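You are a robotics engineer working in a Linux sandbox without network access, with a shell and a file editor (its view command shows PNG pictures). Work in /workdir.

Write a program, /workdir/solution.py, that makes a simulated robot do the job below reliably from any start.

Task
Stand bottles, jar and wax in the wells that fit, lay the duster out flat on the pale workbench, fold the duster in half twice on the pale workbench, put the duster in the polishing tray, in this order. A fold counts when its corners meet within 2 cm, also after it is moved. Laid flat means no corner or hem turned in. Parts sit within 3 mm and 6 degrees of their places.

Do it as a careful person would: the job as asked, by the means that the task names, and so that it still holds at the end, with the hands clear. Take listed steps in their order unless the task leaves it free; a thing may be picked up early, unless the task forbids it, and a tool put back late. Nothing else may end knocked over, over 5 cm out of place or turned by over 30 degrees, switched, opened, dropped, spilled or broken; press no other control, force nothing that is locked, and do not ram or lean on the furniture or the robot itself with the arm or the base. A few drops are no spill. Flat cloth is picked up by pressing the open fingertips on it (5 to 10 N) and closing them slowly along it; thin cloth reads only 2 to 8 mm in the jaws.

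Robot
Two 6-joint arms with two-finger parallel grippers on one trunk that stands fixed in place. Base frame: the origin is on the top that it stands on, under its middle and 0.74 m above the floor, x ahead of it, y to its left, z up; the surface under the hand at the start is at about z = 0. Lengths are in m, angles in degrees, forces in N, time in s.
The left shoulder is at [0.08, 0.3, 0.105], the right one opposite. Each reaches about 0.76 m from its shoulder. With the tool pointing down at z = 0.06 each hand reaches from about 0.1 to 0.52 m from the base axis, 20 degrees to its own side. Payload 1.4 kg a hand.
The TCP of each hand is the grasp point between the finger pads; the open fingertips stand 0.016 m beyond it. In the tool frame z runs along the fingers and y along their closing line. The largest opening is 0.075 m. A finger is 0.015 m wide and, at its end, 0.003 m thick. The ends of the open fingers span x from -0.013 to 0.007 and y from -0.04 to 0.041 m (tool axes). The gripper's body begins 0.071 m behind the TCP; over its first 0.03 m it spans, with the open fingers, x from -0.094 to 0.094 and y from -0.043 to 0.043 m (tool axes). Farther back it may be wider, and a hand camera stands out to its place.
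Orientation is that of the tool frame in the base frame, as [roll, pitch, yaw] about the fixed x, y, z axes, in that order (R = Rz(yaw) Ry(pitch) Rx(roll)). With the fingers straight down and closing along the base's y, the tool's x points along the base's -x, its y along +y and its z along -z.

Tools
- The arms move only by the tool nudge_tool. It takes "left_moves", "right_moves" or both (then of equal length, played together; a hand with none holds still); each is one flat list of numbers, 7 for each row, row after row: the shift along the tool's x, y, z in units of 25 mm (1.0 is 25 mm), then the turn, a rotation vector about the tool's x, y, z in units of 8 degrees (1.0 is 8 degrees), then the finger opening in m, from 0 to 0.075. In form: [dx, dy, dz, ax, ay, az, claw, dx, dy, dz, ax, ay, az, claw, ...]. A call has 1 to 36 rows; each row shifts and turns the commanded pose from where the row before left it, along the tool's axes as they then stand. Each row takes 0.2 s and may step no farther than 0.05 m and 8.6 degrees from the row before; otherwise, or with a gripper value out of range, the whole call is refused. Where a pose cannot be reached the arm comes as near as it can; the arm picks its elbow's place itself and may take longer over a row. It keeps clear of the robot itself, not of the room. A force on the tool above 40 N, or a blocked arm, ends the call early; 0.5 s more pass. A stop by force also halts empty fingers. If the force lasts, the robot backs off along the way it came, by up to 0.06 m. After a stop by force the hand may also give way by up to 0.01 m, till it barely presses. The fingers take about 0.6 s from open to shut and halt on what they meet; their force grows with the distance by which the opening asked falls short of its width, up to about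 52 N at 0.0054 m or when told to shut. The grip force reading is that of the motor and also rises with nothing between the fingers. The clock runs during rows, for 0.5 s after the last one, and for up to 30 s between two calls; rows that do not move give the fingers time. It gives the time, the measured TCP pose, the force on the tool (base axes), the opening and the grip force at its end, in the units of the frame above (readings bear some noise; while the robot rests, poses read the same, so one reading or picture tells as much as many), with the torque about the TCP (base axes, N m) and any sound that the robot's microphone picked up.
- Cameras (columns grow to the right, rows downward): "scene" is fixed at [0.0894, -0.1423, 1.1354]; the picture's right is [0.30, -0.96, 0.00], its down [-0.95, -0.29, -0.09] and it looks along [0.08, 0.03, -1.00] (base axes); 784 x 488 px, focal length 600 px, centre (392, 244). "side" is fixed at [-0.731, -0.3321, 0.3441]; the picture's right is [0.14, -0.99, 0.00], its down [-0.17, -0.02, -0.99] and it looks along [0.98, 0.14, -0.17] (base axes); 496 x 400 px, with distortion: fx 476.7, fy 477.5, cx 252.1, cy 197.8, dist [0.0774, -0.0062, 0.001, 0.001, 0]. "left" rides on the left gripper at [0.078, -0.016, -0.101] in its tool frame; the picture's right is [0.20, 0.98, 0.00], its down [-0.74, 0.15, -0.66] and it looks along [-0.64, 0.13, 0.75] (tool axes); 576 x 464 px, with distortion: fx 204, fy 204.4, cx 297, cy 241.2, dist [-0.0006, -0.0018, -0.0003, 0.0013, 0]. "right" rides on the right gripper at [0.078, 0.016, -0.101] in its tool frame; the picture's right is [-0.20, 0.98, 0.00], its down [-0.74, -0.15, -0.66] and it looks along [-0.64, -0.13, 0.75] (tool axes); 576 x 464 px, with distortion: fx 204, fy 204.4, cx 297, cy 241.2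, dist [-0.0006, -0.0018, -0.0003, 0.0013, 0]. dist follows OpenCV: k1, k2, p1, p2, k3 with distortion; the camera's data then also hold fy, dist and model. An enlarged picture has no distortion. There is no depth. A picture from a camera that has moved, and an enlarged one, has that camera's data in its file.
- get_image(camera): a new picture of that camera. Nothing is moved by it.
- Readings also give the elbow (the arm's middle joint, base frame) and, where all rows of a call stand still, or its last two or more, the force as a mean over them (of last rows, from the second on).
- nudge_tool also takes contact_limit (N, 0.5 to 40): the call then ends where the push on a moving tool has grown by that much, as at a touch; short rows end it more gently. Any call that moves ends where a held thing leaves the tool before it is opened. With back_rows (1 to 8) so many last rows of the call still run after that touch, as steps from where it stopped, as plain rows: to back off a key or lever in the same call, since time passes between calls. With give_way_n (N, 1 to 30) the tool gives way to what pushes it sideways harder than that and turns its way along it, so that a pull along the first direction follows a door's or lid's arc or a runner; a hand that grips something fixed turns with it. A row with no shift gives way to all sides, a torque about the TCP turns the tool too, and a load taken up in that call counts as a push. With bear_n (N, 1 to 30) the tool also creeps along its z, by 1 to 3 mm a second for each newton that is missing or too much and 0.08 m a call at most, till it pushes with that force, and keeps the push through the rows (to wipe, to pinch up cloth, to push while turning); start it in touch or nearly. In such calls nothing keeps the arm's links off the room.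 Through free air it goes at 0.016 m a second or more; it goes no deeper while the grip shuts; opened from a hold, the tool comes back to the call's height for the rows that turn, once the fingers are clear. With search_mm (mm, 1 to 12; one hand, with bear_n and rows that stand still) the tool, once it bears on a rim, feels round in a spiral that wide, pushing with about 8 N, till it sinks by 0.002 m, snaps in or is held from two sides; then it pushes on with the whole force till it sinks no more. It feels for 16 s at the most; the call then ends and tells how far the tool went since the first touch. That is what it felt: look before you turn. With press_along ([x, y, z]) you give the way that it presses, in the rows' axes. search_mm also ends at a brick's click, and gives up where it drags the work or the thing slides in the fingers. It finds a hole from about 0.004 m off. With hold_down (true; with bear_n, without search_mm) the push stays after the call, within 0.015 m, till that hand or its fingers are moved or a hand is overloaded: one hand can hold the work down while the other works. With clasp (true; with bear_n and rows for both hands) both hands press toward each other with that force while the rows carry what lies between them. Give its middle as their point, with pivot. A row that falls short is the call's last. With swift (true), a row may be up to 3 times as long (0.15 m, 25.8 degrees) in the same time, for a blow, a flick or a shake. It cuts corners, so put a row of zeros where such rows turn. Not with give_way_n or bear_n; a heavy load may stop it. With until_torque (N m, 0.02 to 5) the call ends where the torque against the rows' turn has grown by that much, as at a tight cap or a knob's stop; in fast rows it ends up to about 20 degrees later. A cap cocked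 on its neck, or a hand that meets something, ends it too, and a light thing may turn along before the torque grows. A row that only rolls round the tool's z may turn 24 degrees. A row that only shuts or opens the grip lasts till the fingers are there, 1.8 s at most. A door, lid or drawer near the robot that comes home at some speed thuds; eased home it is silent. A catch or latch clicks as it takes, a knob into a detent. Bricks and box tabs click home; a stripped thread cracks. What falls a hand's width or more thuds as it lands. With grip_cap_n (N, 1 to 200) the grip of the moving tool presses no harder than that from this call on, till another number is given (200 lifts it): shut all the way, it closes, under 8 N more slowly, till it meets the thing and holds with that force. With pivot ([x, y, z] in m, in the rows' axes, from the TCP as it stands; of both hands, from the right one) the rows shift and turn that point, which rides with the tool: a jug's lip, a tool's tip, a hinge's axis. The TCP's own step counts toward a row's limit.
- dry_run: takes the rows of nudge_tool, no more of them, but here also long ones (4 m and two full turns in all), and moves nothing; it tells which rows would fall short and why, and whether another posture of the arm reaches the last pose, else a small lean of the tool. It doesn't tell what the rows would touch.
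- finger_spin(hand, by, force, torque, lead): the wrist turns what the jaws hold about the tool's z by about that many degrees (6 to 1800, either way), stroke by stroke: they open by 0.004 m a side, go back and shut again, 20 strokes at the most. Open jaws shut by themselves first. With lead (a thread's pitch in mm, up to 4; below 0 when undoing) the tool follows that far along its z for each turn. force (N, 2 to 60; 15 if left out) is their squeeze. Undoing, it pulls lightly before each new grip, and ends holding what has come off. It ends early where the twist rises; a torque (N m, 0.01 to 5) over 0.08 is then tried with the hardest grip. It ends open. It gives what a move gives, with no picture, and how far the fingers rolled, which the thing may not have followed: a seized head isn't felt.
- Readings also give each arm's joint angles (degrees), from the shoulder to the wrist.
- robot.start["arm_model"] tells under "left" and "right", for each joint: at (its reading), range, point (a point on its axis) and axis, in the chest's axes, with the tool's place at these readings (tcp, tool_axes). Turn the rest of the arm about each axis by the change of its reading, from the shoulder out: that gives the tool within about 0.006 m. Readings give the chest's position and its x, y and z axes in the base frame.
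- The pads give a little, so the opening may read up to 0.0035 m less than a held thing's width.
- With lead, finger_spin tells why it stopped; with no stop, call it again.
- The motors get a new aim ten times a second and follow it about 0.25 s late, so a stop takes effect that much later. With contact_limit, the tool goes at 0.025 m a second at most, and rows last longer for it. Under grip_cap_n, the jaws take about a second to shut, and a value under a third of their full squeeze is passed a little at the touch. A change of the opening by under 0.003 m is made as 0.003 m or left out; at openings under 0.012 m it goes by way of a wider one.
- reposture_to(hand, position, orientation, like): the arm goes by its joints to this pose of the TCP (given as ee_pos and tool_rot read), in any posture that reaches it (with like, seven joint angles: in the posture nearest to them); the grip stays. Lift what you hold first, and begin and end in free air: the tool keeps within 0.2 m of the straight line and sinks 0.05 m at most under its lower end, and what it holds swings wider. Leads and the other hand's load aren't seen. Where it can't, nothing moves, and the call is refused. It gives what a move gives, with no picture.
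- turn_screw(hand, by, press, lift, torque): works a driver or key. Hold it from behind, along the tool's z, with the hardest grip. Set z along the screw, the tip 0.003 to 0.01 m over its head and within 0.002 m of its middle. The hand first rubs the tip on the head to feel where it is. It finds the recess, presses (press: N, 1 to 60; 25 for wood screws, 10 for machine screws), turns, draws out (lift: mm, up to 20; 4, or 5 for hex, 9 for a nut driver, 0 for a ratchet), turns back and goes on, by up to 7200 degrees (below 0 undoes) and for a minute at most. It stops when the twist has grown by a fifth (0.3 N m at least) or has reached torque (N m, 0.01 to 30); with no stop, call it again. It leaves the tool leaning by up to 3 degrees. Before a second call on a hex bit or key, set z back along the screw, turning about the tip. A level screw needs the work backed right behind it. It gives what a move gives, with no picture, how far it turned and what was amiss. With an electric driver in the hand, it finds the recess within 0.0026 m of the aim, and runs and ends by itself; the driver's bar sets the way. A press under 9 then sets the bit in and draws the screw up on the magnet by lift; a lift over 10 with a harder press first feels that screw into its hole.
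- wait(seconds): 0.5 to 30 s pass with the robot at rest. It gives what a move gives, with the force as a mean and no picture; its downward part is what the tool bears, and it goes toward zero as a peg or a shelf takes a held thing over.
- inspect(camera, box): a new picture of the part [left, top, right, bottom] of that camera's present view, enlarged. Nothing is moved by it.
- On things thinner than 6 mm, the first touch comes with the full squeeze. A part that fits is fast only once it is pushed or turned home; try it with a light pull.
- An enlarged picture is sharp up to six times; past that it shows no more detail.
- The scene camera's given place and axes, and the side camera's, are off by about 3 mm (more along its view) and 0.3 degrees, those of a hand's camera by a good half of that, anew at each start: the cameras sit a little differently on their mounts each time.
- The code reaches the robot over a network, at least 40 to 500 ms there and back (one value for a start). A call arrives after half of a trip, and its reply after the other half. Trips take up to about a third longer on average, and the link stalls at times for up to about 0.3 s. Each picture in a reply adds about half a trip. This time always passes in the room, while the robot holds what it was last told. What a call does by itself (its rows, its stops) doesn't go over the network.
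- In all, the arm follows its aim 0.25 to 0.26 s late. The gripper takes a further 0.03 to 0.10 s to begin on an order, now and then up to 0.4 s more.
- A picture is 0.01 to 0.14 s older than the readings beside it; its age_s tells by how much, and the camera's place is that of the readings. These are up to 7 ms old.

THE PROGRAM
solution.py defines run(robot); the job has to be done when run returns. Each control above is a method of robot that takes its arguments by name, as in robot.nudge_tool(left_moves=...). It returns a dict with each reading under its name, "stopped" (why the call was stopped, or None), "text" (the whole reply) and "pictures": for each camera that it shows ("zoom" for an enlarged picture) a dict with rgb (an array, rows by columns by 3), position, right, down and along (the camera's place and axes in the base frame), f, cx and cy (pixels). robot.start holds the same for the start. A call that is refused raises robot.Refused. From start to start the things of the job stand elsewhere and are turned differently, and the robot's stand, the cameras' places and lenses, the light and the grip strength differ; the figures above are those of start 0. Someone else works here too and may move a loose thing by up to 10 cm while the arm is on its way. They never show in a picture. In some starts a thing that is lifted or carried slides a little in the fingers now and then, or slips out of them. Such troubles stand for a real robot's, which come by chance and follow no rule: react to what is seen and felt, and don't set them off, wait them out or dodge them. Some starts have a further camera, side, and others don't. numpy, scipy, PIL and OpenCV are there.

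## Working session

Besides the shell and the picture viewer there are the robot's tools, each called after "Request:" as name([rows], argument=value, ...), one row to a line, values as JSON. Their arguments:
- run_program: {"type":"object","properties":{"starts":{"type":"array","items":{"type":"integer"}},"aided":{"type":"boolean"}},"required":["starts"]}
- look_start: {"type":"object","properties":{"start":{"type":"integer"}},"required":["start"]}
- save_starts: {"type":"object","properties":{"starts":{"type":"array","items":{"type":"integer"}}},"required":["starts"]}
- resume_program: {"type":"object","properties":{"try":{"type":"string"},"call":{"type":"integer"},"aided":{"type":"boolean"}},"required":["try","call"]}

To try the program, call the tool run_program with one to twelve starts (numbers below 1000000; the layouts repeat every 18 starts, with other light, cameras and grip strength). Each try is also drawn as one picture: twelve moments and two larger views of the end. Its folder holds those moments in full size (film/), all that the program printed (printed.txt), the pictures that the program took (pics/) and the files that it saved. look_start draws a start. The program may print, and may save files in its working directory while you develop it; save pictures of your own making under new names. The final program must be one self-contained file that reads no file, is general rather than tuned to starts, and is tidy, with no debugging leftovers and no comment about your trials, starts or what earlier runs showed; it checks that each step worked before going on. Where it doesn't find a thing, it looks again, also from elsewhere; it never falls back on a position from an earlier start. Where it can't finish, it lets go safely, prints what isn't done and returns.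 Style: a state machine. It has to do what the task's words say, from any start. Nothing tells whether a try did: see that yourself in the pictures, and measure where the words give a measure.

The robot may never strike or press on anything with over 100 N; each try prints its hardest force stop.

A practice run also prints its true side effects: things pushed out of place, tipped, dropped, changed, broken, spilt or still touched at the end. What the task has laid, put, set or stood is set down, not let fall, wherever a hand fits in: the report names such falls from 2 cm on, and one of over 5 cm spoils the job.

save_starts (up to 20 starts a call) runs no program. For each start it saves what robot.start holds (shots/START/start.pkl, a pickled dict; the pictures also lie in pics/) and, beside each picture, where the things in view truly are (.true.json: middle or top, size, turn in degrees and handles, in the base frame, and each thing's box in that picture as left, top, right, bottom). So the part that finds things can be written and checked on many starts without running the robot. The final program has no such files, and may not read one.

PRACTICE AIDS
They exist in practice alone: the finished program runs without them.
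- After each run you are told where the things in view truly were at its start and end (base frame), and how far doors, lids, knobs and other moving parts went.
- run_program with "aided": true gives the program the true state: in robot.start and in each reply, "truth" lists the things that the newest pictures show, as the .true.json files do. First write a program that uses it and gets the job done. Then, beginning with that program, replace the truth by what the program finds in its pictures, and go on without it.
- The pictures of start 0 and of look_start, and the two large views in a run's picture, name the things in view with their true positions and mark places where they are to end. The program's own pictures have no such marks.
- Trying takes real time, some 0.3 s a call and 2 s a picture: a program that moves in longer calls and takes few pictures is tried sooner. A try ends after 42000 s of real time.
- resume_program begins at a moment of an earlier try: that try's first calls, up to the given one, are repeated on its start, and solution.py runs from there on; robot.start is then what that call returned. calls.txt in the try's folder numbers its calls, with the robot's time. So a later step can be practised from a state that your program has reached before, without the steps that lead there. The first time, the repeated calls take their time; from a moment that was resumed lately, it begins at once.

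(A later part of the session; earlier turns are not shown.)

```bash
cd /workdir && ls && wc -l parts/*.py && cat parts/30_tray.py
```

```text
dev
parts
parts_old10
parts_old11
parts_old12
parts_old13
parts_old14
parts_old15
parts_old16
parts_old17
parts_old18
parts_old19
parts_old20
parts_old21
parts_old22
parts_old23
parts_old24
parts_old7
parts_old8
parts_old9
pics
runs
shots
solution.py
start0
view
   162 parts/10_base.py
   275 parts/20_arm.py
   336 parts/30_tray.py
   248 parts/40_room.py
   123 parts/50_slide.py
   176 parts/55_wells.py
   216 parts/60_cloth.py
   206 parts/70_hands.py
   238 parts/80_spread.py
   457 parts/85_fold.py
   184 parts/90_job.py
  2621 total

# ------------------------------------------------------ the tray and its things

FLOOR, RACK_TOP, RIM_TOP, RACK_FRONT = 0.006, 0.0203, 0.028, 0.08
TRAY_HALF, TRAY_INNER = np.array([0.12, 0.16]), np.array([0.1132, 0.1532])
FREE_FLOOR = np.array([0.0, -0.036])
TINT_SPREAD = np.array([0.3, 0.12, 0.16])


class Container:
    """A round container, its well in the tray's axes, and the coloured rings by which it is known.

    A ring is (height, inner radius, outer radius, tints against the tray's floor); the first is the top.
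    """

    def __init__(self, name, well_x, well_radius, radius, grip_height, rings):
        self.name, self.well, self.well_radius = name, vec(well_x, 0.116), well_radius
        self.radius, self.grip_height, self.rings = radius, grip_height, rings
        self.height, self.foot, self.doubted = rings[0][0], None, np.ones(3)

    def find(self, cam, layers, tray):
        """Look for the container in and round the tray; tells whether it was seen."""
        grid = Grid(tray.middle - 0.33, tray.middle + 0.33, 0.0015)
        away = np.hypot(*(np.indices((45, 45)) - 22)) * grid.cell
        score = np.exp(-tray.gap(grid.places()) / 0.15)
        if self.foot is not None:
            score[np.linalg.norm(grid.places() - self.foot[:2], axis=2) < 0.006] *= 2.5
        for height, inner, outer, tint in self.rings:
            pixels = project(cam, np.dstack([grid.places(), np.full(grid.shape, FLOOR + height)]))
            alike = np.exp(-0.5 * (((sample(layers, pixels) - tint) / TINT_SPREAD) ** 2).sum(-1)) * in_picture(cam, pixels)
            within, around = (cv2.filter2D(alike, -1, ring / ring.sum()) for ring in
                              ((away >= inner) & (away <= outer), abs(away - outer - 0.005) < 0.002))
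            score = score * (np.sqrt(abs(within)) if inner else np.maximum(within - around, 0))
        if score.max() < 0.12:
            return False
        place = grid.place(np.unravel_index(score.argmax(), score.shape))
        level = FLOOR if tray.gap(place) == 0 else 0.0
        top = on_level(vec(place, FLOOR + self.height), cam["position"], level + self.height)
        self.foot = vec(self.fit_top(cam, layers, top)[0], level)
        return True

    def fit_top(self, cam, layers, top):
        """The middle of the circle at which the top's colour ends, and the share of it that shows clearly."""
        rays = np.array([vec(toward(angle), 0) for angle in range(0, 360, 10)])
        radius, offsets = self.rings[0][2], np.arange(-0.004, 0.0041, 0.0004)
        for _ in range(2):
            own = np.median(sample(layers, project(cam, top + 0.5 * radius * rays)), 0)
            seen = sample(layers, project(cam, top + (radius + offsets)[:, None] * rays[:, None]))
            place, size = strongest_steps(np.minimum(np.linalg.norm(seen - own, axis=-1), 0.5), offsets)
            fit = least_squares(lambda x: rays[:, :2] @ x[:2] + x[2] - 1000 * place, np.zeros(3), loss="cauchy", f_scale=0.4)
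            top = top + vec(fit.x[:2], 0) / 1000
        return top[:2], float(((abs(fit.fun) < 1) & (size > 0.04)).mean())


def make_containers():
    return [Container("shellac bottle", -0.085, 0.020, 0.0195, 0.052,
                      [(0.095, 0, 0.0095, (-0.6, -0.26, -0.38)), (0.068, 0.012, 0.018, (-0.89, 0.25, -0.2))]),
            Container("pumice jar", 0.030, 0.025, 0.0245, 0.041, [(0.055, 0, 0.0245, (-0.28, -0.5, -0.74))]),
            Container("wax stick", 0.089, 0.0165, 0.016, 0.052, [(0.075, 0, 0.016, (0.16, 0.01, 0.42))]),
            Container("oil bottle", -0.030, 0.013, 0.0125, 0.046,
                      [(0.080, 0, 0.008, (0.43, -0.24, -0.28)), (0.056, 0.008, 0.012, (-0.5, -0.37, 0.04))])]


def tints(rgb, blur):
    """Log brightness, redness and yellowness, which the light changes only by a constant."""
    r, g, b = np.moveaxis(np.log(cv2.GaussianBlur(rgb.astype(np.float32), (0, 0), blur) + 4), -1, 0)
    return g, r - g, g - b


def edge_layers(rgb, blur):
    """The two images in which the tray's edges are sought: brightness and warmth."""
    light, red, yellow = tints(rgb, blur)
    return np.dstack([np.exp(light) / 100, 3 * red + 1.5 * yellow])


class Edges:
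    """Points on a model's outlines, with normals, the layer that shows them and their sense."""

    def __init__(self):
        self.parts = []

    def add(self, points, normals, layer, sense, visible=True):
        count = len(points)
        rest = [np.broadcast_to(v, count) for v in (layer, sense, visible)]
        self.parts.append((points, np.broadcast_to(normals, points.shape), *rest))

    def arrays(self):
        return [np.concatenate(column) for column in zip(*self.parts)]


def on_level(points, eye, z):
    """Where the sight lines through the points cross the level z."""
    return points + (eye - points) * ((z - points[..., 2]) / (eye[2] - points[..., 2]))[..., None]


def hidden_by(points, eye, foot, radius, height):
    """Which points an upright cylinder hides from the eye."""
    low, run = points[:, :2], (on_level(points, eye, foot[2] + height) - points)[:, :2]
    t = np.clip(((foot[:2] - low) * run).sum(1) / ((run ** 2).sum(1) + 1e-12), 0, 1)
    return np.linalg.norm(low + t[:, None] * run - foot[:2], axis=1) < radius


class Tray:
    """The tray's place, the outline of cloth in it, and the model of its edges, which also serves to locate cameras."""

    def __init__(self, containers):
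        self.containers = containers
        self.middle, self.yaw = None, 0.0
        self.cloth = np.ones((1, 2))

    def to_base(self, local):
        return np.asarray(local) @ rot_z(self.yaw).T + vec(self.middle, 0)

    def to_local(self, points):
        return (np.asarray(points) - vec(self.middle, 0)) @ rot_z(self.yaw)

    def put(self, place):
        """Note a new place (x, y, yaw); what stands in the tray goes along."""
        things = [(t, self.to_local(t.foot)) for t in self.containers if t.foot is not None]
        self.middle, self.yaw = place[:2], place[2]
        for thing, local in things:
            thing.foot = self.to_base(local)

    def outline(self, grow=0.0, z=0.0):
        return self.to_base([vec((TRAY_HALF + grow) * s, z) for s in ((1, 1), (-1, 1), (-1, -1), (1, -1))])

    def well(self, thing):
        return self.to_base(vec(thing.well, FLOOR))

    def seated(self, thing):
        return dist(thing.foot, self.well(thing)) < 0.003

    def gap(self, places):
        """Level distance of places from the tray's outside."""
        local = (np.asarray(places)[..., :2] - self.middle) @ rot_z(self.yaw)[:2, :2]
        return np.linalg.norm(np.maximum(abs(local) - TRAY_HALF, 0), axis=-1)

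    def in_the_way(self, places):
        """Whether rim or rack stand at any of the places, so that fingers would take hold of them."""
        local = (places - self.middle) @ rot_z(self.yaw)[:2, :2]
        on_floor = (abs(local) < TRAY_INNER - 0.012).all(1) & (local[:, 1] < RACK_FRONT - 0.012)
        return not (on_floor.all() or (self.gap(places) > 0.01).all())

    def find_containers(self, cam):
        """Note where the containers stand; gives those that the picture does not show."""
        layers = np.dstack(tints(cam["rgb"], 0.6))
        floor = sample(layers, project(cam, self.to_base(patch((-0.108, -0.148), (0.108, 0.075), 25) + FLOOR * UP)))
        layers -= np.median(floor[floor[:, 2] < np.percentile(floor[:, 2], 15) + 0.15], 0)
        return [thing for thing in self.containers if not thing.find(cam, layers, self)]

    def edges(self, eye):
        """The edges that show from the eye: points, normals, layers and senses, in the base frame."""
        eye_local, model = self.to_local(eye), Edges()
        ring = np.array([vec(toward(a), 0) for a in range(0, 360, 10)])

        def over_rim(points):
            return (abs(on_level(points, eye_local, RIM_TOP)[:, :2]) < TRAY_INNER - 0.003).all(1)

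        def straight(axis, at, z, ends, count):
            points = np.column_stack([np.full(count, at), np.linspace(*ends, count), np.full(count, z)])
            return points[:, [1, 0, 2]] if axis else points

        for thing in self.containers:
            top, bottom = (vec(thing.well, z) + thing.well_radius * ring for z in (RACK_TOP, FLOOR))
            past = [np.linalg.norm(on_level(p, eye_local, z)[:, :2] - thing.well, axis=1) - thing.well_radius
                    for p, z in ((top, FLOOR), (bottom, RACK_TOP))]
            model.add(top, ring, 0, np.sign(past[0]), (abs(past[0]) > 0.003) & over_rim(top))
            model.add(bottom, ring, 0, -1, (past[1] < -0.003) & over_rim(bottom))
        front = straight(1, RACK_FRONT, RACK_TOP if eye_local[1] > RACK_FRONT else FLOOR, (-0.1, 0.1), 30)
        model.add(front, [0, -1, 0], 0, 1, over_rim(front))
        for axis, sign in itertools.product((0, 1), (-1, 1)):
            normal, out = sign * np.eye(3)[axis], sign * eye_local[axis]
            if (axis, sign) != (1, -1):
                ends, count = ((-0.1, 0.1), 30) if axis else ((0.09, 0.143), 10)
                z = RACK_TOP if out < TRAY_INNER[axis] else 0.026
                model.add(straight(axis, sign * TRAY_INNER[axis], z, ends, count), normal, 0, 1)
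            span = TRAY_HALF[1 - axis] - 0.015
            z = 0.0236 if out < TRAY_HALF[axis] else 0.005
            model.add(straight(axis, sign * (TRAY_HALF[axis] + 0.0004), z, (-span, span), 32), normal, 1, -1)
        points, normals, layers, senses, visible = model.arrays()
        points, normals = self.to_base(points), normals @ rot_z(self.yaw).T
        for thing in self.containers:
            if thing.foot is not None:
                visible = visible & ~hidden_by(points, eye, thing.foot, thing.radius + 0.005, thing.height + 0.003)
        return points[visible], normals[visible], layers[visible], senses[visible]

    @staticmethod
    def search(cam, yaws):
        """Where a whole scene picture shows a warm rectangle with a dark rack at one end: likeness, middle and yaw, best first."""
        grid = Grid([-0.05, -0.55], [0.75, 0.55], 0.004)
        rgb, seen = grid.picture(cam, 0.015)
        light, red, yellow = tints(rgb, 0.8)
        wood = seen & (yellow > np.percentile(yellow[seen], 45))
        warm = np.clip((red - np.median(red[wood])) / 0.1, -0.3, 1) * seen
        rack = np.clip((np.median(light[wood]) - light) / 0.5, 0, 1) * np.clip(warm, 0, 1)
        cells = (np.moveaxis(np.indices((113, 113)), 0, -1) - 56) * grid.cell
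        rough = []
        for yaw in yaws:
            local = cells @ rot_z(yaw)[:2, :2]
            inside = (abs(local) < TRAY_HALF).all(-1)
            around = (abs(local) < TRAY_HALF + 0.025).all(-1) & ~inside
            end = inside & (local[..., 1] > RACK_FRONT)
            score = sum(cv2.filter2D(layer.astype(np.float32), -1, (a / a.sum() - b / b.sum()).astype(np.float32))
                        for layer, a, b in ((warm, inside, around), (rack, end, inside & ~end)))
            rough.append((score.max(), grid.place(np.unravel_index(score.argmax(), score.shape)), yaw))
        distinct = []
        for guess in sorted(rough, key=lambda guess: -guess[0]):
            if all(abs(wrap(guess[2] - other[2])) > 25 for other in distinct):
                distinct.append(guess)
        return distinct

    def find(self, cam, guesses):
        """Take the guess at which a picture shows the tray's edges best; gives how well the picture agrees."""
        fits = []
        for (likeness, middle, yaw), rack_hidden in itertools.product(guesses, (0, 0.02, 0.04, 0.06)):
            self.put(vec(middle + rack_hidden * toward(yaw + 90), yaw))
            fits.append((likeness, self.fit(cam, doubt=14), self.middle, self.yaw))
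        _, agreement, *place = max(fits, key=lambda fit: fit[0] * fit[1])
        self.put(vec(*place))
        return agreement

    def fit(self, cam, blocked=None, doubt=9):
        """Refine a place that is off by up to doubt mm; gives how well the picture agrees."""
        pixel = cam["f"] / dist(cam["position"], vec(self.middle, 0)) / 1000
        for reach in (doubt, 9, 5, 3, 1.5, 1):
            found = EdgeMatch(cam, self.edges(cam["position"]), max(reach * pixel, 2), blocked)
            if found.count < 40:
                return 0.0
            pivot = vec(self.middle, 0)
            fit = least_squares(lambda x: found.misfit(nudged(cam, vec(x[:2], 0, 0, 0, x[2]), pivot)), np.zeros(3),
                                loss="cauchy", f_scale=max(0.5, reach * pixel / 5))
            self.put(vec(self.middle - fit.x[:2] / 1000, self.yaw - fit.x[2]))
        return self.agreement(cam, blocked, pixel)

    def agreement(self, cam, blocked, pixel):
        """The share of edges that show where they should, along the worse of the tray's axes; 0 if the rack doesn't."""
        light = tints(cam["rgb"], 1)[0]
        rack, floor = (np.median(sample(light, project(cam, self.to_base(
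            [vec(x, y, z) for x in np.linspace(-0.1, 0.1, 21) for y in ys]))))
            for ys, z in (((0.087, 0.147), RACK_TOP), ((-0.087, -0.145), FLOOR)))
        edges = self.edges(cam["position"])
        lengthwise = abs(edges[1] @ rot_z(self.yaw))[:, 0] > 0.7
        matches = [EdgeMatch(cam, [part[group] for part in edges], max(4 * pixel, 2), blocked) for group in (lengthwise, ~lengthwise)]
        return min(match.agreement(cam, max(1.0, 2 * pixel), 0.15) for match in matches) * (floor - rack > 0.12)

    def locate_camera(self, cam, pivot, spread, search):
        """Where a hand camera truly was, from the tray's edges: camera, covariance and agreement."""
        blocked = finger_mask(cam["rgb"])
        results = []
        for change in self.likely_turns(cam, pivot, blocked) if search else [np.zeros(6)]:
            for reach in (8, 5, 3, 2):
                now = nudged(cam, change, pivot)
                found = EdgeMatch(now, self.edges(now["position"]), reach, blocked)
                if found.count < 25:
                    break
                fit = least_squares(lambda x: vec(found.misfit(nudged(cam, x, pivot)), 0.4 * x / spread), change,
                                    loss="cauchy", f_scale=max(0.4, reach / 5))
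                change = fit.x
            else:
                now = nudged(cam, change, pivot)
                at_camera = np.eye(6)
                at_camera[:3, 3:] = np.radians(1000) * np.cross(np.eye(3), now["position"] - pivot).T
                covariance = at_camera @ np.linalg.inv(fit.jac.T @ fit.jac) @ at_camera.T * 0.5
                results.append((now, covariance, found.agreement(now, 0.8)))
        return max(results, key=lambda r: r[2], default=(cam, None, 0.0))

    def likely_turns(self, cam, pivot, blocked):
        """The few turns of a camera that bring the model's edges nearest to the picture's."""
        points, normals, layers, senses = self.edges(cam["position"])
        across = image_normals(cam, points, normals)
        steps = np.arange(-7.5, 7.6, 1.5)
        changes = np.array([vec(0, 0, 0, turn) for turn in itertools.product(steps, repeat=3)])
        pixels = np.array([project(nudged(cam, x, pivot), points) for x in changes])
        image = edge_layers(cam["rgb"], 2.5)
        jump = (sample(image, pixels + 3 * across) - sample(image, pixels - 3 * across))[:, np.arange(len(points)), layers]
        usable = in_picture(cam, pixels, 3) & (sample(blocked, pixels) == 0)
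        chosen = []
        for k in np.argsort(-(np.clip(jump * senses, -0.3, 0.3) * usable).sum(1)):
            if all(abs(changes[k] - other).max() > 2 for other in chosen):
                chosen.append(changes[k])
                if len(chosen) == 4:
                    break
        return chosen


def finger_mask(rgb):
    """The dark grey gripper in the lower part of a hand picture."""
    smooth = cv2.GaussianBlur(rgb.astype(np.float32), (0, 0), 1.5)
    most, least = smooth.max(2), smooth.min(2)
    mask = (most - least < 0.22 * most + 3) & (most < 110)
    mask[:int(0.41 * len(mask))] = False
    return cv2.dilate(mask.astype(np.uint8), np.ones((9, 9), np.uint8))


def image_normals(cam, points, normals):
    """Unit vectors in the picture across level edges, on the side of their normals."""
    pixels = project(cam, points)
    across = (project(cam, points + 1e-4 * np.cross(normals, UP)) - pixels)[:, ::-1] * [1, -1]
    across /= np.linalg.norm(across, axis=1, keepdims=True) + 1e-12
    return across * np.sign(((project(cam, points + 1e-4 * normals) - pixels) * across).sum(1))[:, None]


def strongest_steps(profiles, offsets):
    """Place and size of the steepest rise in each profile, favouring the middle."""
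    slope, offsets = profiles[:, 2:] - profiles[:, :-2], offsets[1:-1]
    k = np.clip((slope * np.exp(-0.5 * (offsets / offsets[-1]) ** 2)).argmax(1), 1, len(offsets) - 2)
    before, peak, after = (slope[np.arange(len(k)), k + d] for d in (-1, 0, 1))
    fine = 0.5 * (before - after) / np.minimum(before - 2 * peak + after, -1e-9)
    return offsets[k] + np.clip(fine, -1, 1) * (offsets[1] - offsets[0]), peak * (peak >= before) * (peak >= after)


class EdgeMatch:
    """A model's edge points paired with the edges found next to them in a picture."""

    def __init__(self, cam, edges, reach, blocked=None):
        pixels = project(cam, edges[0])
        usable = in_picture(cam, pixels, 3) & (True if blocked is None else sample(blocked, pixels) == 0)
        points, normals, layers, senses, pixels = (a[usable] for a in (*edges, pixels))
        across = image_normals(cam, points, normals)
        offsets = np.arange(-reach - 1, reach + 1.01, 0.5)
        profiles = sample(edge_layers(cam["rgb"], max(0.9, reach / 4)), pixels[:, None] + offsets[:, None] * across[:, None])
        place, size = strongest_steps(profiles[np.arange(len(points)), :, layers] * senses[:, None], offsets)
        good = size > 0.012
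        self.total, self.count = len(points), good.sum()
        self.points, self.across, self.pixels = points[good], across[good], (pixels + place[:, None] * across)[good]
        self.weight = (np.minimum(size / 0.06, 1) * np.where(layers == 1, 0.5, 1))[good]

    def distances(self, cam):
        return ((project(cam, self.points) - self.pixels) * self.across).sum(1)

    def misfit(self, cam):
        return self.distances(cam) * self.weight

    def agreement(self, cam, within, weight=0.0):
        return float(((abs(self.distances(cam)) < within) & (self.weight > weight)).sum() / max(self.total, 1))
```

```bash
cd /workdir && cat parts/50_slide.py && cat dev/t76.py && cat dev/t75.py
```

```text
# ----------------------------------------------------------- sliding the tray

RIM_SPOTS = ([(vec(side * 0.1166, y), 90) for side in (-1, 1) for y in (-0.13, -0.09, -0.04, 0.0, 0.04)]
             + [(vec(x, -0.1566), 0) for x in (-0.08, 0.0, 0.08)])


def tray_from_above(room):
    """Measure the tray's place with the scene camera; gives the enlarged picture, or None."""
    rig, tray = room.rig, room.tray
    for again in (False, True):
        if again:
            believed, scene = vec(tray.middle, tray.yaw), rig.picture("scene")
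            if tray.find(scene, tray.search(scene, tray.yaw + np.arange(-51, 52, 3))) < 0.25:
                tray.put(believed)
                break
        points = tray.to_base(patch((-0.13, -0.17), (0.13, 0.17)))
        room.clear_view(points)
        view = rig.close_up("scene", rig.scene, np.vstack([tray.outline(0.02), tray.outline(0, 0.1)]))
        blocked, believed = room.arm_mask(view), vec(tray.middle, tray.yaw)
        pixels = project(view, points)
        shown = in_picture(view, pixels) & (sample(blocked, pixels) == 0)
        if shown.mean() > 0.55 and tray.fit(view, blocked, 20) > (0.3 if again else 0.48):
            return view
        tray.put(believed)
    return None


def find_tray(room):
    """Measure the tray's place, from above or else with a hand camera; gives the picture."""
    view, tray = tray_from_above(room), room.tray
    if view is not None:
        return view
    for arm in sorted((a for a in room.rig.arms if a.calibrated), key=lambda a: -a.radius(tray.middle)):
        for q in tray_views(room, arm, 3):
            room.travel(arm, q, OPEN)
            view, believed = hand_picture(room.rig, arm), vec(tray.middle, tray.yaw)
            if tray.fit(view, finger_mask(view["rgb"]), 20) > 0.45:
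                return view
            tray.put(believed)
    raise Setback("the tray is not to be seen")


def tray_course(tray, stops):
    """Places (x, y, yaw) of the tray, a small step apart, on its way through the stops."""
    course = [vec(tray.middle, tray.yaw)]
    for stop in stops:
        start = course[-1]
        move = vec(stop[:2] - start[:2], wrap(stop[2] - start[2]))
        count = int(max(1, np.linalg.norm(move[:2]) / 0.012, abs(move[2]) / 3))
        course += [start + move * k / count for k in range(1, count + 1)]
    return course


def free_course(tray, goal):
    """The most direct course to the goal on which the tray clears the robot's feet."""
    feet = np.array([vec(0.1, side * y) for side in (1, -1) for y in np.linspace(0.2, 0.4, 9)]
                    + [0.05 * toward(angle) for angle in range(-90, 91, 30)])

    def gap(place):
        return np.linalg.norm(np.maximum(abs((feet - place[:2]) @ rot_z(place[2])[:2, :2]) - TRAY_HALF, 0), axis=1).min()

    out, back = (vec(max(place[0], 0.29), np.clip(place[1], -0.08, 0.08)) for place in (tray.middle, goal))
    for stops in ([], [vec(out, tray.yaw)], [vec(back, goal[2])], [vec(out, tray.yaw), vec(back, goal[2])]):
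        course = tray_course(tray, [*stops, goal])
        straight_at_sides = all(abs(place[1]) < 0.2 or abs(wrap(place[2] - 90, 180)) < 10 for place in course[3:])
        if straight_at_sides and min(map(gap, course)) > min(gap(course[0]), gap(goal), 0.02) - 0.004:
            break
    return course


def rim_pose(place, spot, yaw, lean):
    R = rot_z(place[2]) @ leaning(yaw, lean, yaw)
    return vec(place[:2], 0) + rot_z(place[2]) @ vec(spot, 0.012) - R @ FINGERTIP, R


def best_rim_grip(room, course):
    """The arm and the poses with which one grip on the rim takes the tray farthest along its course."""
    tray, best = room.tray, (0, None, [])
    for arm, (spot, along), flip, lean in itertools.product(room.rig.arms, RIM_SPOTS, (0, 180), (0, -15, 15, -30, 30)):
        poses, least = [], 90
        cramped = max(0.03 - np.linalg.norm(tray.cloth - spot, axis=1).min(), 0)
        for place in course:
            pose = rim_pose(place, spot, along + flip, lean)
            q = arm.joints_for(*pose)
            if min(slack(q), slack(arm.joints_for(pose[0] + 0.045 * UP, pose[1]))) < 3:
                break
            tray.put(place)
            if room.clearance(arm, q, 0.024, touching=True, others=False) < 0.006:
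                break
            poses.append(pose)
            least = min(least, slack(q))
        score = len(poses) * (1 - 30 * cramped) + (min(least, 20) - abs(lean) / 3) / 40
        if len(poses) > 1 and score > best[0]:
            best = score, arm, poses
    tray.put(course[0])
    return best[1:]


def slide_tray(room, goal, within=0.012):
    """Slide the tray by its rim to a place (x, y, yaw), turning it where there is room to."""
    rig, tray = room.rig, room.tray
    for _ in range(8):
        if dist(tray.middle, goal[:2]) < within and abs(wrap(goal[2] - tray.yaw)) < 300 * within:
            return
        course = free_course(tray, goal)
        arm, poses = best_rim_grip(room, course)
        if arm is None:
            raise Setback("no grip on the tray's rim is within reach")
        p, R = poses[0]
        room.make_way(arm, [arm.joints_for(*pose) for pose in poses[::4]])
        room.travel(arm, arm.joints_for(p + 0.045 * UP, R), 0.024)
        arm.settle(p + 0.03 * UP, R)
        if not arm.follow([(p, R)], step=0.01, contact_limit=15):
            arm.hold(0.0)
            if 0.003 < arm.reading("width") < 0.01:
                if not arm.follow(poses[1:], step=0.015):
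                    arm.settle(*poses[-1])
                tray.put(course[np.argmin([dist(pose[0], arm.pose()[0]) for pose in poses])])
        arm.hold(0.024)
        arm.shift(0.04 * UP)
        find_tray(room)
    raise Setback("the tray did not get to its place")

import sys; sys.path.insert(0,'/workdir/dev')
from h import *
from core import *
d='/workdir/runs/152_start81'
job=pickle.load(open(d+'/ck0204.pkl','rb'))[0]; tray=job.tray; room=job.room; room.open_side=1
course=free_course(tray,vec(0.28,-0.295,90)); arm,poses=best_rim_grip(room,course); print(len(course),len(poses),arm.name,tray.to_local(poses[0][0]),np.round(course[::5],2))
for n in(221,232,271,296):
    cam=load(d+f'/v{n:04d}_scene.png'); G=tray.search(cam,90+np.arange(-51,52,3)); print(n,[(round(float(g[0]),2),g[1],g[2]) for g in G]); print('  ',tray.find(cam,G),tray.middle,tray.yaw)
    v=load(d+f'/v{n+1:04d}_scenez.png'); job.rig.reply=v['r']
    for a in job.rig.arms: a.aim=a.motor_pose()
    b=room.arm_mask(v); print('  ',tray.fit(v,b,20),tray.middle,tray.yaw,b.mean())
for n in(292,326,379): t=pickle.load(open(d+f'/ck{n:04d}.pkl','rb'))[0].tray; print(t.middle,t.yaw)
for n in (65,220,222,231,242,270,272):
    cam=load(d+f'/v{n:04d}_scenez.png'); T=[t for t in cam['truth'] if t['name']=='polishing tray' and 'centre' in t][0]; tray.put(vec(T['centre'][:2],29 if n<200 else 50)); tray.fit(cam,None,20)
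    light = tints(cam["rgb"], 1)[0]
    print(n,[np.median(sample(light, project(cam, tray.to_base([vec(x, y, z) for x in np.linspace(-0.1, 0.1, 21) for y in ys])))) for ys, z in (((0.087, 0.147), RACK_TOP), ((-0.087, -0.145), FLOOR))])
import sys; sys.path.insert(0,'/workdir/dev')
from h import *
from core import *
d='/workdir/runs/152_start81'
job=pickle.load(open(d+'/ck0204.pkl','rb'))[0]; tray=job.tray
for f in sorted(glob.glob(d+'/v*_scenez.png'))[:26]:
    cam=load(f); T=[t for t in cam['truth'] if t['name']=='polishing tray' and 'centre' in t][0]
    yaw=[v for k,v in T.items() if 'yaw' in k or 'turn' in k][0]
    tray.put(vec(T['centre'][:2],yaw)); a=tray.fit(cam,np.zeros(cam['rgb'].shape[:2],np.uint8),20)
    px=cam["f"] / dist(cam["position"], vec(tray.middle, 0)) / 1000
    edges = tray.edges(cam["position"]); lw = abs(edges[1] @ rot_z(tray.yaw))[:, 0] > 0.7
    ms = [EdgeMatch(cam, [part[g] for part in edges], max(4 * px, 2), None) for g in (lw, ~lw)]
    print(f[-16:-11],'%.2f'%a,np.rint(1000*(tray.middle-T['centre'][:2])),'%.1f'%wrap(tray.yaw-yaw),T['centre'][:2],yaw,[round(m.agreement(cam,max(1,2*px),0.15),2) for m in ms])
```

```bash
cd /workdir && cat parts/90_job.py && cat parts/80_spread.py
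```

```text
# ------------------------------------------------------------ the state machine

class Job:
    """The states of the job; each does one step, checks what it finds, and names the state that follows."""

    def __init__(self, robot):
        self.rig, self.tray = Rig(robot), Tray(make_containers())
        self.room = Room(self.rig, self.tray)
        self.hands = Hands(self.room)
        self.spreader = self.folder = self.home = None
        self.attempts = 0

    def look(self, aside=0.0, enough=1.0):
        ys = sorted((y + aside) * self.room.open_side for y in (-0.17, 0.37))
        return see_duster(self.room, (0.1, ys[0]), (min(self.room.front, 0.56), ys[1]), enough=enough)

    def survey(self):
        rig, room, tray = self.rig, self.room, self.tray
        scene = rig.picture("scene")
        room.survey(scene)
        guesses = tray.search(scene, range(0, 360, 3))
        closer = rig.close_up("scene", scene, patch(guesses[0][1] - 0.22, guesses[0][1] + 0.22))
        if tray.find(closer, guesses) < 0.3:
            room.clear_view(patch((0.1, -0.25), (0.55, 0.25)))
            raise Setback("the tray is not to be seen")
        tray.find_containers(scene)
        find_containers(room)
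        self.home = vec(tray.middle, tray.yaw)
        return "calibrate"

    def calibrate(self):
        for arm in self.rig.arms:
            if not arm.calibrated:
                find_tray(self.room)
                if not calibrate(self.room, arm):
                    return "survey"
        return "stand_containers"

    def stand_containers(self):
        find_containers(self.room)
        if all(map(self.tray.seated, self.tray.containers)):
            return "park_tray"
        errand = next_errand(self.room)
        if errand:
            errand.run()
        else:
            slide_tray(self.room, vec(0.28, 0, self.tray.yaw + 20 * (dist(self.tray.middle, (0.28, 0)) < 0.02)))
        return "stand_containers"

    def park_tray(self):
        room, tray = self.room, self.tray
        if not room.open_side:
            room.open_side = 1 if search_duster(room).middle[1] > 0 else -1
            self.spreader, self.folder = Spreader(self.hands), Folder(self.hands)
        find_tray(room)
        slide_tray(room, vec(0.28, -0.295 * room.open_side, tray.yaw + wrap(90 - tray.yaw, 180)))
        return "fetch_duster"

    def fetch_duster(self):
        rim = search_duster(self.room).rim
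        if abs(rim[:, 1].mean() - self.spreader.centre_y) > 0.17:
            self.spreader.toss(see_duster(self.room, rim.min(0) - 0.02, rim.max(0) + 0.02, level=0.015))
        return "spread_duster"

    def spread_duster(self):
        outline = self.look()
        if abs(outline.rim[:, 1].mean() - self.spreader.centre_y) > 0.22:
            return "fetch_duster"
        if is_flat(outline, self.spreader.ripples):
            return "fold_once"
        self.spreader.step(outline)
        return "spread_duster"

    def fold_once(self):
        outline = self.look()
        if not is_flat(outline, self.spreader.ripples + 0.002):
            return "spread_duster"
        self.folder.fold_sheet(outline)
        self.spreader.folded = True
        return "check_strip"

    def check_strip(self):
        outline = self.look()
        if not is_strip(outline):
            return "spread_duster"
        self.attempts = 0
        self.folder.align_strip(outline)
        return "fold_again"

    def fold_again(self):
        outline = self.look(0.06, 0.8)
        self.attempts += 1
        if self.attempts > 6 or not is_strip(outline, 0.012):
            return "spread_duster"
        if self.folder.align_strip(outline):
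            return "fold_again"
        self.folder.fold_strip(outline)
        return "press_fold"

    def press_fold(self):
        outline = self.look()
        if not is_packet(outline):
            return "spread_duster"
        self.folder.press_fold(outline)
        self.attempts = 0
        return "stow_duster"

    def stow_duster(self):
        outline = self.look()
        self.attempts += 1
        if self.tray.gap(outline.middle[None]).min() == 0:
            return "check_tray"
        if self.attempts > 6 or not is_packet(outline) or not corners_meet(outline, self.room.open_side):
            return "spread_duster"
        if self.folder.align_packet(outline):
            return "stow_duster"
        self.folder.draw_into_tray(outline)
        return "check_tray"

    def packet_in_tray(self):
        """The duster's outline if it lies as a packet on the tray's floor, or None."""
        tray = self.tray
        find_containers(self.room)
        outline = see_duster(self.room, tray.outline().min(0)[:2], tray.outline().max(0)[:2], level=FLOOR + 0.004)
        tray.cloth = tray.to_local(np.column_stack([outline.rim, 0 * outline.rim[:, 0]]))[:, :2]
        return outline if is_packet(outline) and (abs(tray.cloth) < TRAY_INNER + 0.002).all() else None

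    def check_tray(self):
        outline = self.packet_in_tray()
        return "return_tray" if outline and corners_meet(outline, self.room.open_side, True) else "park_tray"

    def return_tray(self):
        room, tray = self.room, self.tray
        if not self.packet_in_tray():
            return "park_tray"
        if dist(tray.middle, self.home[:2]) > 0.02 or abs(wrap(tray.yaw - self.home[2])) > 6:
            slide_tray(room, self.home, 0.015)
            return "return_tray"
        return "done" if all(map(tray.seated, tray.containers)) else "stand_containers"

    def let_go(self):
        """Bring what the hands hold down to the bench, open them, and raise them."""
        rig, held = self.rig, self.hands.holders()
        if held and max(arm.tip()[2] for arm in held) > 0.05:
            middle = np.mean([arm.tip()[:2] for arm in held], 0)
            way = np.clip(middle, (0.2, -0.1), (0.33, 0.1)) - middle
            with contextlib.suppress(Setback):
                self.hands.carry(held, [[vec(arm.tip()[:2] + way, 0.04, *arm.attitude) for arm in held]])
            with contextlib.suppress(Setback):
                rig.rise(held, 0.04 - min(arm.tip()[2] for arm in held), contact_limit=15)
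        low = [arm for arm in rig.arms if arm in held or arm.tip()[2] < 0.04]
        if low:
            with contextlib.suppress(Setback):
                self.hands.let_go(low)


# For each state: how often it may be entered, and what is not done if the job ends there.
STATES = {"survey": (6, "nothing is done"),
          "calibrate": (8, "nothing is done"),
          "stand_containers": (20, "the containers are not all in their wells"),
          "park_tray": (10, "the duster is not laid flat, folded or put away"),
          "fetch_duster": (24, "the duster is not laid flat, folded or put away"),
          "spread_duster": (120, "the duster is not laid flat, folded or put away"),
          "fold_once": (16, "the duster is not folded or put away"),
          "check_strip": (24, "the duster is not folded twice or put away"),
          "fold_again": (48, "the duster is not folded twice or put away"),
          "press_fold": (16, "the duster is not in the tray"),
          "stow_duster": (40, "the duster is not in the tray"),
          "check_tray": (10, "the duster does not lie folded in the tray"),
          "return_tray": (14, "the tray is not back in its place")}


def run(robot):
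    job, state, entered = Job(robot), "survey", dict.fromkeys(STATES, 0)
    while state != "done":
        entered[state] += 1
        if entered[state] > STATES[state][0]:
            print("Not finished:", STATES[state][1])
            return
        try:
            state = getattr(job, state)()
        except (Setback, robot.Refused) as trouble:
            print(f"{state}: {trouble}")
            job.let_go()
# --------------------------------------------------------- spreading the duster

PINCH, TAUT, EAR = 0.05, 0.37, 0.0092
NEAR_HEM, HANGING, EDGE_IN_REACH = 0.145, (0.43, 0.42), 0.64


def bar(middle, z, span, yaws, turn=0.0, leans=(0, 0)):
    """A station for both hands, a span apart on a line that is turned from the y axis."""
    return [vec(middle + side * span / 2 * toward(90 + turn), z, yaw + turn, lean)
            for side, yaw, lean in zip((1, -1), yaws, leans)]


class Pair:
    """Two pinches and the way on which they lift the cloth until it hangs across the robot's front."""

    def __init__(self, pinches, turn, centre_y):
        self.pinches, self.turn, self.centre_y, self.by_hem = pinches, turn, centre_y, bool(pinches[0].step)
        self.yaws = [pinch.yaw - turn for pinch in pinches]
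        line = pinches[0].end - pinches[1].end
        self.span = np.linalg.norm(line) - 0.004
        middle, goal, slant = pinches[1].end + line / 2, vec(0.37, centre_y), wrap(heading(line) - 90)
        self.lift = [bar(middle + (goal - middle) * t, 0.06 + 0.2 * t, self.span, [y + (turn - slant) * (1 - t) for y in self.yaws],
                         slant * (1 - t), [pinch.lean * (1 - t) for pinch in pinches]) for t in np.linspace(0, 1, 5)]

    def at(self, x, z):
        """The station at a distance and height; held by its hem, the cloth hangs down farther."""
        return bar(vec(x, self.centre_y), z + 0.024 * (self.by_hem and z > 0.2), self.span, self.yaws)


class Spreader:
    """Gets the duster flat by lifting it again and again by two tips of its outline and laying it out."""

    def __init__(self, hands):
        self.hands, self.room, self.rig = hands, hands.room, hands.rig
        self.random = np.random.default_rng(0)
        self.centre_y = 0.03 * self.room.open_side
        self.laid_outward, self.folded, self.wiped = False, False, []
        self.share, self.stalls, self.ripples = 0.0, 0, 0.0

    def tip_pinches(self, arm, outline, tip, turn):
        """The pinches that an arm can make at a tip, each with its cost."""
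        options = []
        for yaw, cost in ((-90, 0), (-45, 0.5), (0, 0.7), (45, 1.2)):
            yaw = turn + arm.side * yaw
            spot, closing = outline.spot(tip, yaw, PINCH), toward(yaw + 90)
            if spot is not None:
                drift = PINCH / 2 * np.clip(2 * closing @ toward(tip.inward), -1, 1) * closing
                cost += dist(spot, tip.place) / 0.02 + 3 * (abs(wrap(yaw - arm.bearing(spot))) > 108)
                options += [(cost + abs(pinch.lean) / 30, pinch)
                            for pinch in self.hands.pinches(arm, spot, yaw, PINCH, drift)]
        return options

    def hem_pinches(self, outline, stretch):
        """The turn of a whole hem that faces the robot and the pinches that take it by its edge, if there are such."""
        turn, pinches = heading(-stretch.outward), []
        if stretch.length < 0.31 or abs(turn) > 30 or stretch.along_weave < 0.4 or stretch.bulge > 0.03:
            return []
        for arm, tip in zip(self.rig.arms, sorted(stretch.ends, key=lambda tip: -tip.place[1])):
            for place in tip.place - arm.side * np.outer((0.016, 0.022, 0.028), toward(turn + 90)):
                if outline.grid.read(outline.depth, place + HEM_DEPTH * toward(turn)) > 0.012:
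                    break
            with contextlib.suppress(Setback):
                pinches.append(self.hands.hem_pinch(arm, outline.edge_from(place, toward(turn)), toward(turn), turn - 90 * arm.side, 1))
        return [(-9, turn, *pinches)] if len(pinches) == 2 and all(map(self.hands.can_make, pinches)) else []

    def plan_pair(self, outline, stretch):
        """The best way for the two hands to take a stretch by its ends, or None."""
        hands, options = self.hands, self.hem_pinches(outline, stretch)
        for tips in (stretch.ends, stretch.ends[::-1]):
            turn = wrap(heading(tips[0].place - tips[1].place) - 90)
            if abs(turn) < 110:
                choices = [self.tip_pinches(arm, outline, tip, turn) for arm, tip in zip(self.rig.arms, tips)]
                cost = abs(turn) / 45 + 2 * (outline.share > 0.8) * (stretch.outward @ toward(turn) > 0)
                options += [(a + b + cost, turn, left, right) for (a, left), (b, right) in itertools.product(*choices)]
        options = (option for option in sorted(options, key=lambda option: option[0]) if hands.apart(option[2:]))
        for _, turn, *pinches in itertools.islice(options, 4):
            pair = Pair(pinches, turn, self.centre_y)
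            try:
                hands.course(self.rig.arms, [[vec(p.end, 0.01, p.yaw, p.lean) for p in pinches], *pair.lift,
                                             *(pair.at(*station) for station in (HANGING, *self.inward_way(), (0.24, 0.03)))])
                return pair
            except Setback:
                continue
        return None

    def corner_wipe(self, outline):
        """The stroke that skims outward over a turned-in corner of a flat part of the duster, or None."""
        sheet = Sheet(outline)
        corners = sorted(sheet.points(), key=lambda corner: corner[0][0])
        if self.laid_outward and outline.share > 0.85:
            corners = corners[:2]
        elif outline.share < 0.92 or sheet.side_gap > 0.015 or max(gap for _, gap in corners) > 0.032:
            return None
        for corner, gap in corners:
            before = [0.035] + [earlier for place, earlier in self.wiped if dist(corner, place) < 0.04]
            if EAR <= gap < before[-1] - 0.003 and len(before) < 3:
                arm, out, run = self.rig.arms[int(corner[1] < sheet.middle[1])], unit(corner - sheet.middle), 0.035 + 2 * gap
                strokes = [pinch for turn in (0, 45, -45, 90, -90) for pinch in self.hands.pinches(
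                    arm, corner - (run + 0.006) * out, arm.bearing(corner) + turn, 0.0, run * out)]
                if strokes:
                    self.wiped.append((corner, gap))
                    return min(strokes, key=lambda stroke: abs(stroke.lean))
        return None

    def wipe(self, stroke):
        """Skim a fingertip along the stroke, just above the cloth, and press down at its end."""
        self.hands.come_down([stroke])
        stroke.arm.settle(*stroke.pose(0.006))
        stroke.arm.follow([stroke.pose(0.006, 1)], step=0.006)
        self.hands.press([stroke], [1] * 8, None, 3)
        self.rig.rise([stroke.arm], 0.04)

    def step(self, outline):
        """Wipe a turned-in corner flat, or else lift and lay the duster once, in the way that promises most.

        A duster that is flat but for its corners is turned over, so that what is tucked under comes to the top, and
        more ripples are let pass afterwards. A folded one is taken by its open edge. The longer nothing changes, the
        more chance has a say.
        """
        stroke = self.corner_wipe(outline)
        if stroke:
            return self.wipe(stroke)
        turn_over = outline.share > 0.93 and not self.laid_outward
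        near_first = -2 if self.folded else 5 * turn_over + 2 * self.laid_outward
        self.stalls = self.stalls + 1 if abs(outline.share - self.share) < 0.05 and not turn_over else 0
        self.ripples = 0.0 if self.folded else min(self.ripples + 0.0005 * turn_over, 0.004)
        self.laid_outward, self.folded, self.wiped, self.share = False, False, [], outline.share

        def merit(stretch):
            return stretch.merit - near_first * stretch.outward[0] + self.random.normal(0, 0.2 + 0.4 * self.stalls)

        for stretch in sorted(outline.stretches(), key=merit, reverse=True)[:10]:
            pair = self.plan_pair(outline, stretch)
            if pair:
                far_side = stretch.outward @ toward(pair.turn) > 0
                self.hands.take(pair.pinches)
                self.hang(pair)
                if pair.span > 0.28 and (turn_over or far_side and outline.share > 0.7):
                    return self.lay_outward(pair)
                return self.lay_inward(pair, not far_side and pair.span > 0.26)
        return self.toss(outline)

    def hang(self, pair):
        """Lift the cloth, draw it taut between the hands, and shake it out."""
        hands, arms = self.hands, self.rig.arms
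        hands.carry(arms, [*pair.lift, pair.at(*HANGING)])
        reached = pair.span
        while reached > pair.span - 0.015 and pair.span < TAUT:
            pair.span += 0.025
            hands.carry(arms, [pair.at(*HANGING)])
            reached = dist(arms[0].tip(), arms[1].tip())
        pair.span = min(reached + 0.004, TAUT)
        hands.carry(arms, [pair.at(*HANGING)])
        hands.shake(arms, 3)

    def lay_outward(self, pair):
        """Lay the cloth away from the robot, which leaves its free hem flat and near."""
        end = min(self.room.front - 0.04, 0.56)
        stations = (0.29, 0.36), (0.28, 0.325), (0.42, 0.25), (end, 0.1), (end, 0.02)
        self.hands.carry(self.rig.arms, [pair.at(*station) for station in stations])
        self.hands.let_go(self.rig.arms)
        self.laid_outward = True

    def inward_way(self):
        """Stations (x, z) on which the cloth comes toward the robot over the bench's edge, if there is one."""
        front = self.room.front
        if front > EDGE_IN_REACH:
            return (0.63, 0.36), (0.63, 0.325), (0.42, 0.21)
        return (front + 0.06, 0.35), (front + 0.07, 0.2), (front - 0.05, 0.1), (front - 0.15, 0.06)

    def lay_inward(self, pair, gently):
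        """Draw the cloth toward the robot, which opens what is folded under."""
        hands, arms, end = self.hands, self.rig.arms, NEAR_HEM + PINCH + 0.008
        hands.carry(arms, [pair.at(*station) for station in (*self.inward_way(), (end + 0.07, 0.045))])
        landing = gently and hands.together(*(
            hands.pinches(arm, at[:2] - drift, at[3], pinch.width, drift) for arm, at, pinch in zip(arms, pair.at(end, 0), pair.pinches)
            for drift in [(rot_z(-pair.turn) @ pinch.drift)[:2] * (not pair.by_hem)]))
        if landing:
            self.land(landing, pair.by_hem)
        else:
            hands.carry(arms, [pair.at(end, 0.015)])
            hands.let_go(arms)

    def land(self, pinches, by_hem):
        """Set held corners down so that they point the right way, unroll them, and draw the hem straight."""
        rig, arms = self.rig, self.rig.arms

        def pose(pinch, back, z, tilt):
            poses = ((vec(pinch.end + [back, 0], z) - R @ FINGERTIP, R) for R in (rot_y(t) @ pinch.R for t in range(tilt, -1, -4)))
            return next((pose for pose in poses if slack(pinch.arm.joints_for(*pose)) > 2), pinch.pose(z, 1))

        tilt = 0 if by_hem else 28
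        stations = (0.022, 0.035, tilt), (0.012, 0.01, tilt), (0, 0.007, 0)
        self.hands.run(arms, lines(arms, [[pose(pinch, *station) for pinch in pinches] for station in stations], 0.01, 5))
        self.hands.undo(pinches)
        rig.follow(arms, [[(p + [-0.015 - 0.02 * by_hem, arm.side * 0.008, 0], R) for arm in arms for p, R in [arm.aimed()]]], step=0.005,
                   bear_n=5, press_along=downward(pinches))
        rig.rise(arms, 0.04)
        overhang = NEAR_HEM + SIDE + 0.008 + 0.02 * by_hem - self.room.front
        if overhang > 0.004:
            self.draw_in(vec(-overhang, -0.4 * overhang * self.room.open_side))

    def draw_in(self, way):
        """Slide the flat cloth toward the robot, where the bench is too short for it."""
        both = self.hands.together(*(
            [pinch for yaw in (0, -45, -90) for pinch in self.hands.pinches(
                arm, vec(NEAR_HEM + 0.05, self.centre_y + arm.side * 0.12), arm.side * yaw, 0.04, way)] for arm in self.rig.arms))
        if both:
            self.hands.push(both, 5)

    def toss(self, outline):
        """Lift the duster with one hand, shake it out, and lay it down between the arms.

        Out at the side it is taken by its inner part, as the rest may lie over clutter.
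        """
        hands, side = self.hands, 1 if outline.middle[1] > -0.1 * self.room.open_side else -1
        arm = self.rig.arms[side < 0]
        merits = np.minimum(outline.depth[outline.mask], 0.028) - 0.18 * np.maximum(abs(outline.cells[:, 1]), SIDE_LIMIT)
        merits += self.random.uniform(0, 0.005, len(merits))
        pinches = (pinch for spot in outline.cells[np.argsort(-merits)[:4000:40]] for turn in (0, 45, -45, 90, -90)
                   for pinch in hands.pinches(arm, spot, arm.bearing(spot) + turn, 0.06))
        pinch = next(pinches, None)
        if pinch is None:
            raise Setback("no place on the duster is within reach")
        hands.take([pinch])
        roll, start = pinch.yaw - arm.bearing(pinch.spot), pinch.spot
        raised = arm.axis[:2] + max(arm.radius(start), 0.3) * toward(arm.bearing(start))

        def station(place, z):
            return [vec(place, z, arm.bearing(place) + roll, 0)]

        swing = [arm.axis[:2] + 0.42 * toward(angle) for angle in np.linspace(arm.bearing(start), -50 * side, 5)]
        hands.carry([arm], [[vec(start, 0.12, pinch.yaw, pinch.lean)], station(raised, 0.33), *(station(place, 0.55) for place in swing)])
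        hands.shake([arm], 3)
        hands.carry([arm], [station(vec(0.33, self.centre_y + y * side), z) for y, z in ((-0.12, 0.5), (-0.11, 0.3), (0.14, 0.03))])
        hands.let_go([arm])
```

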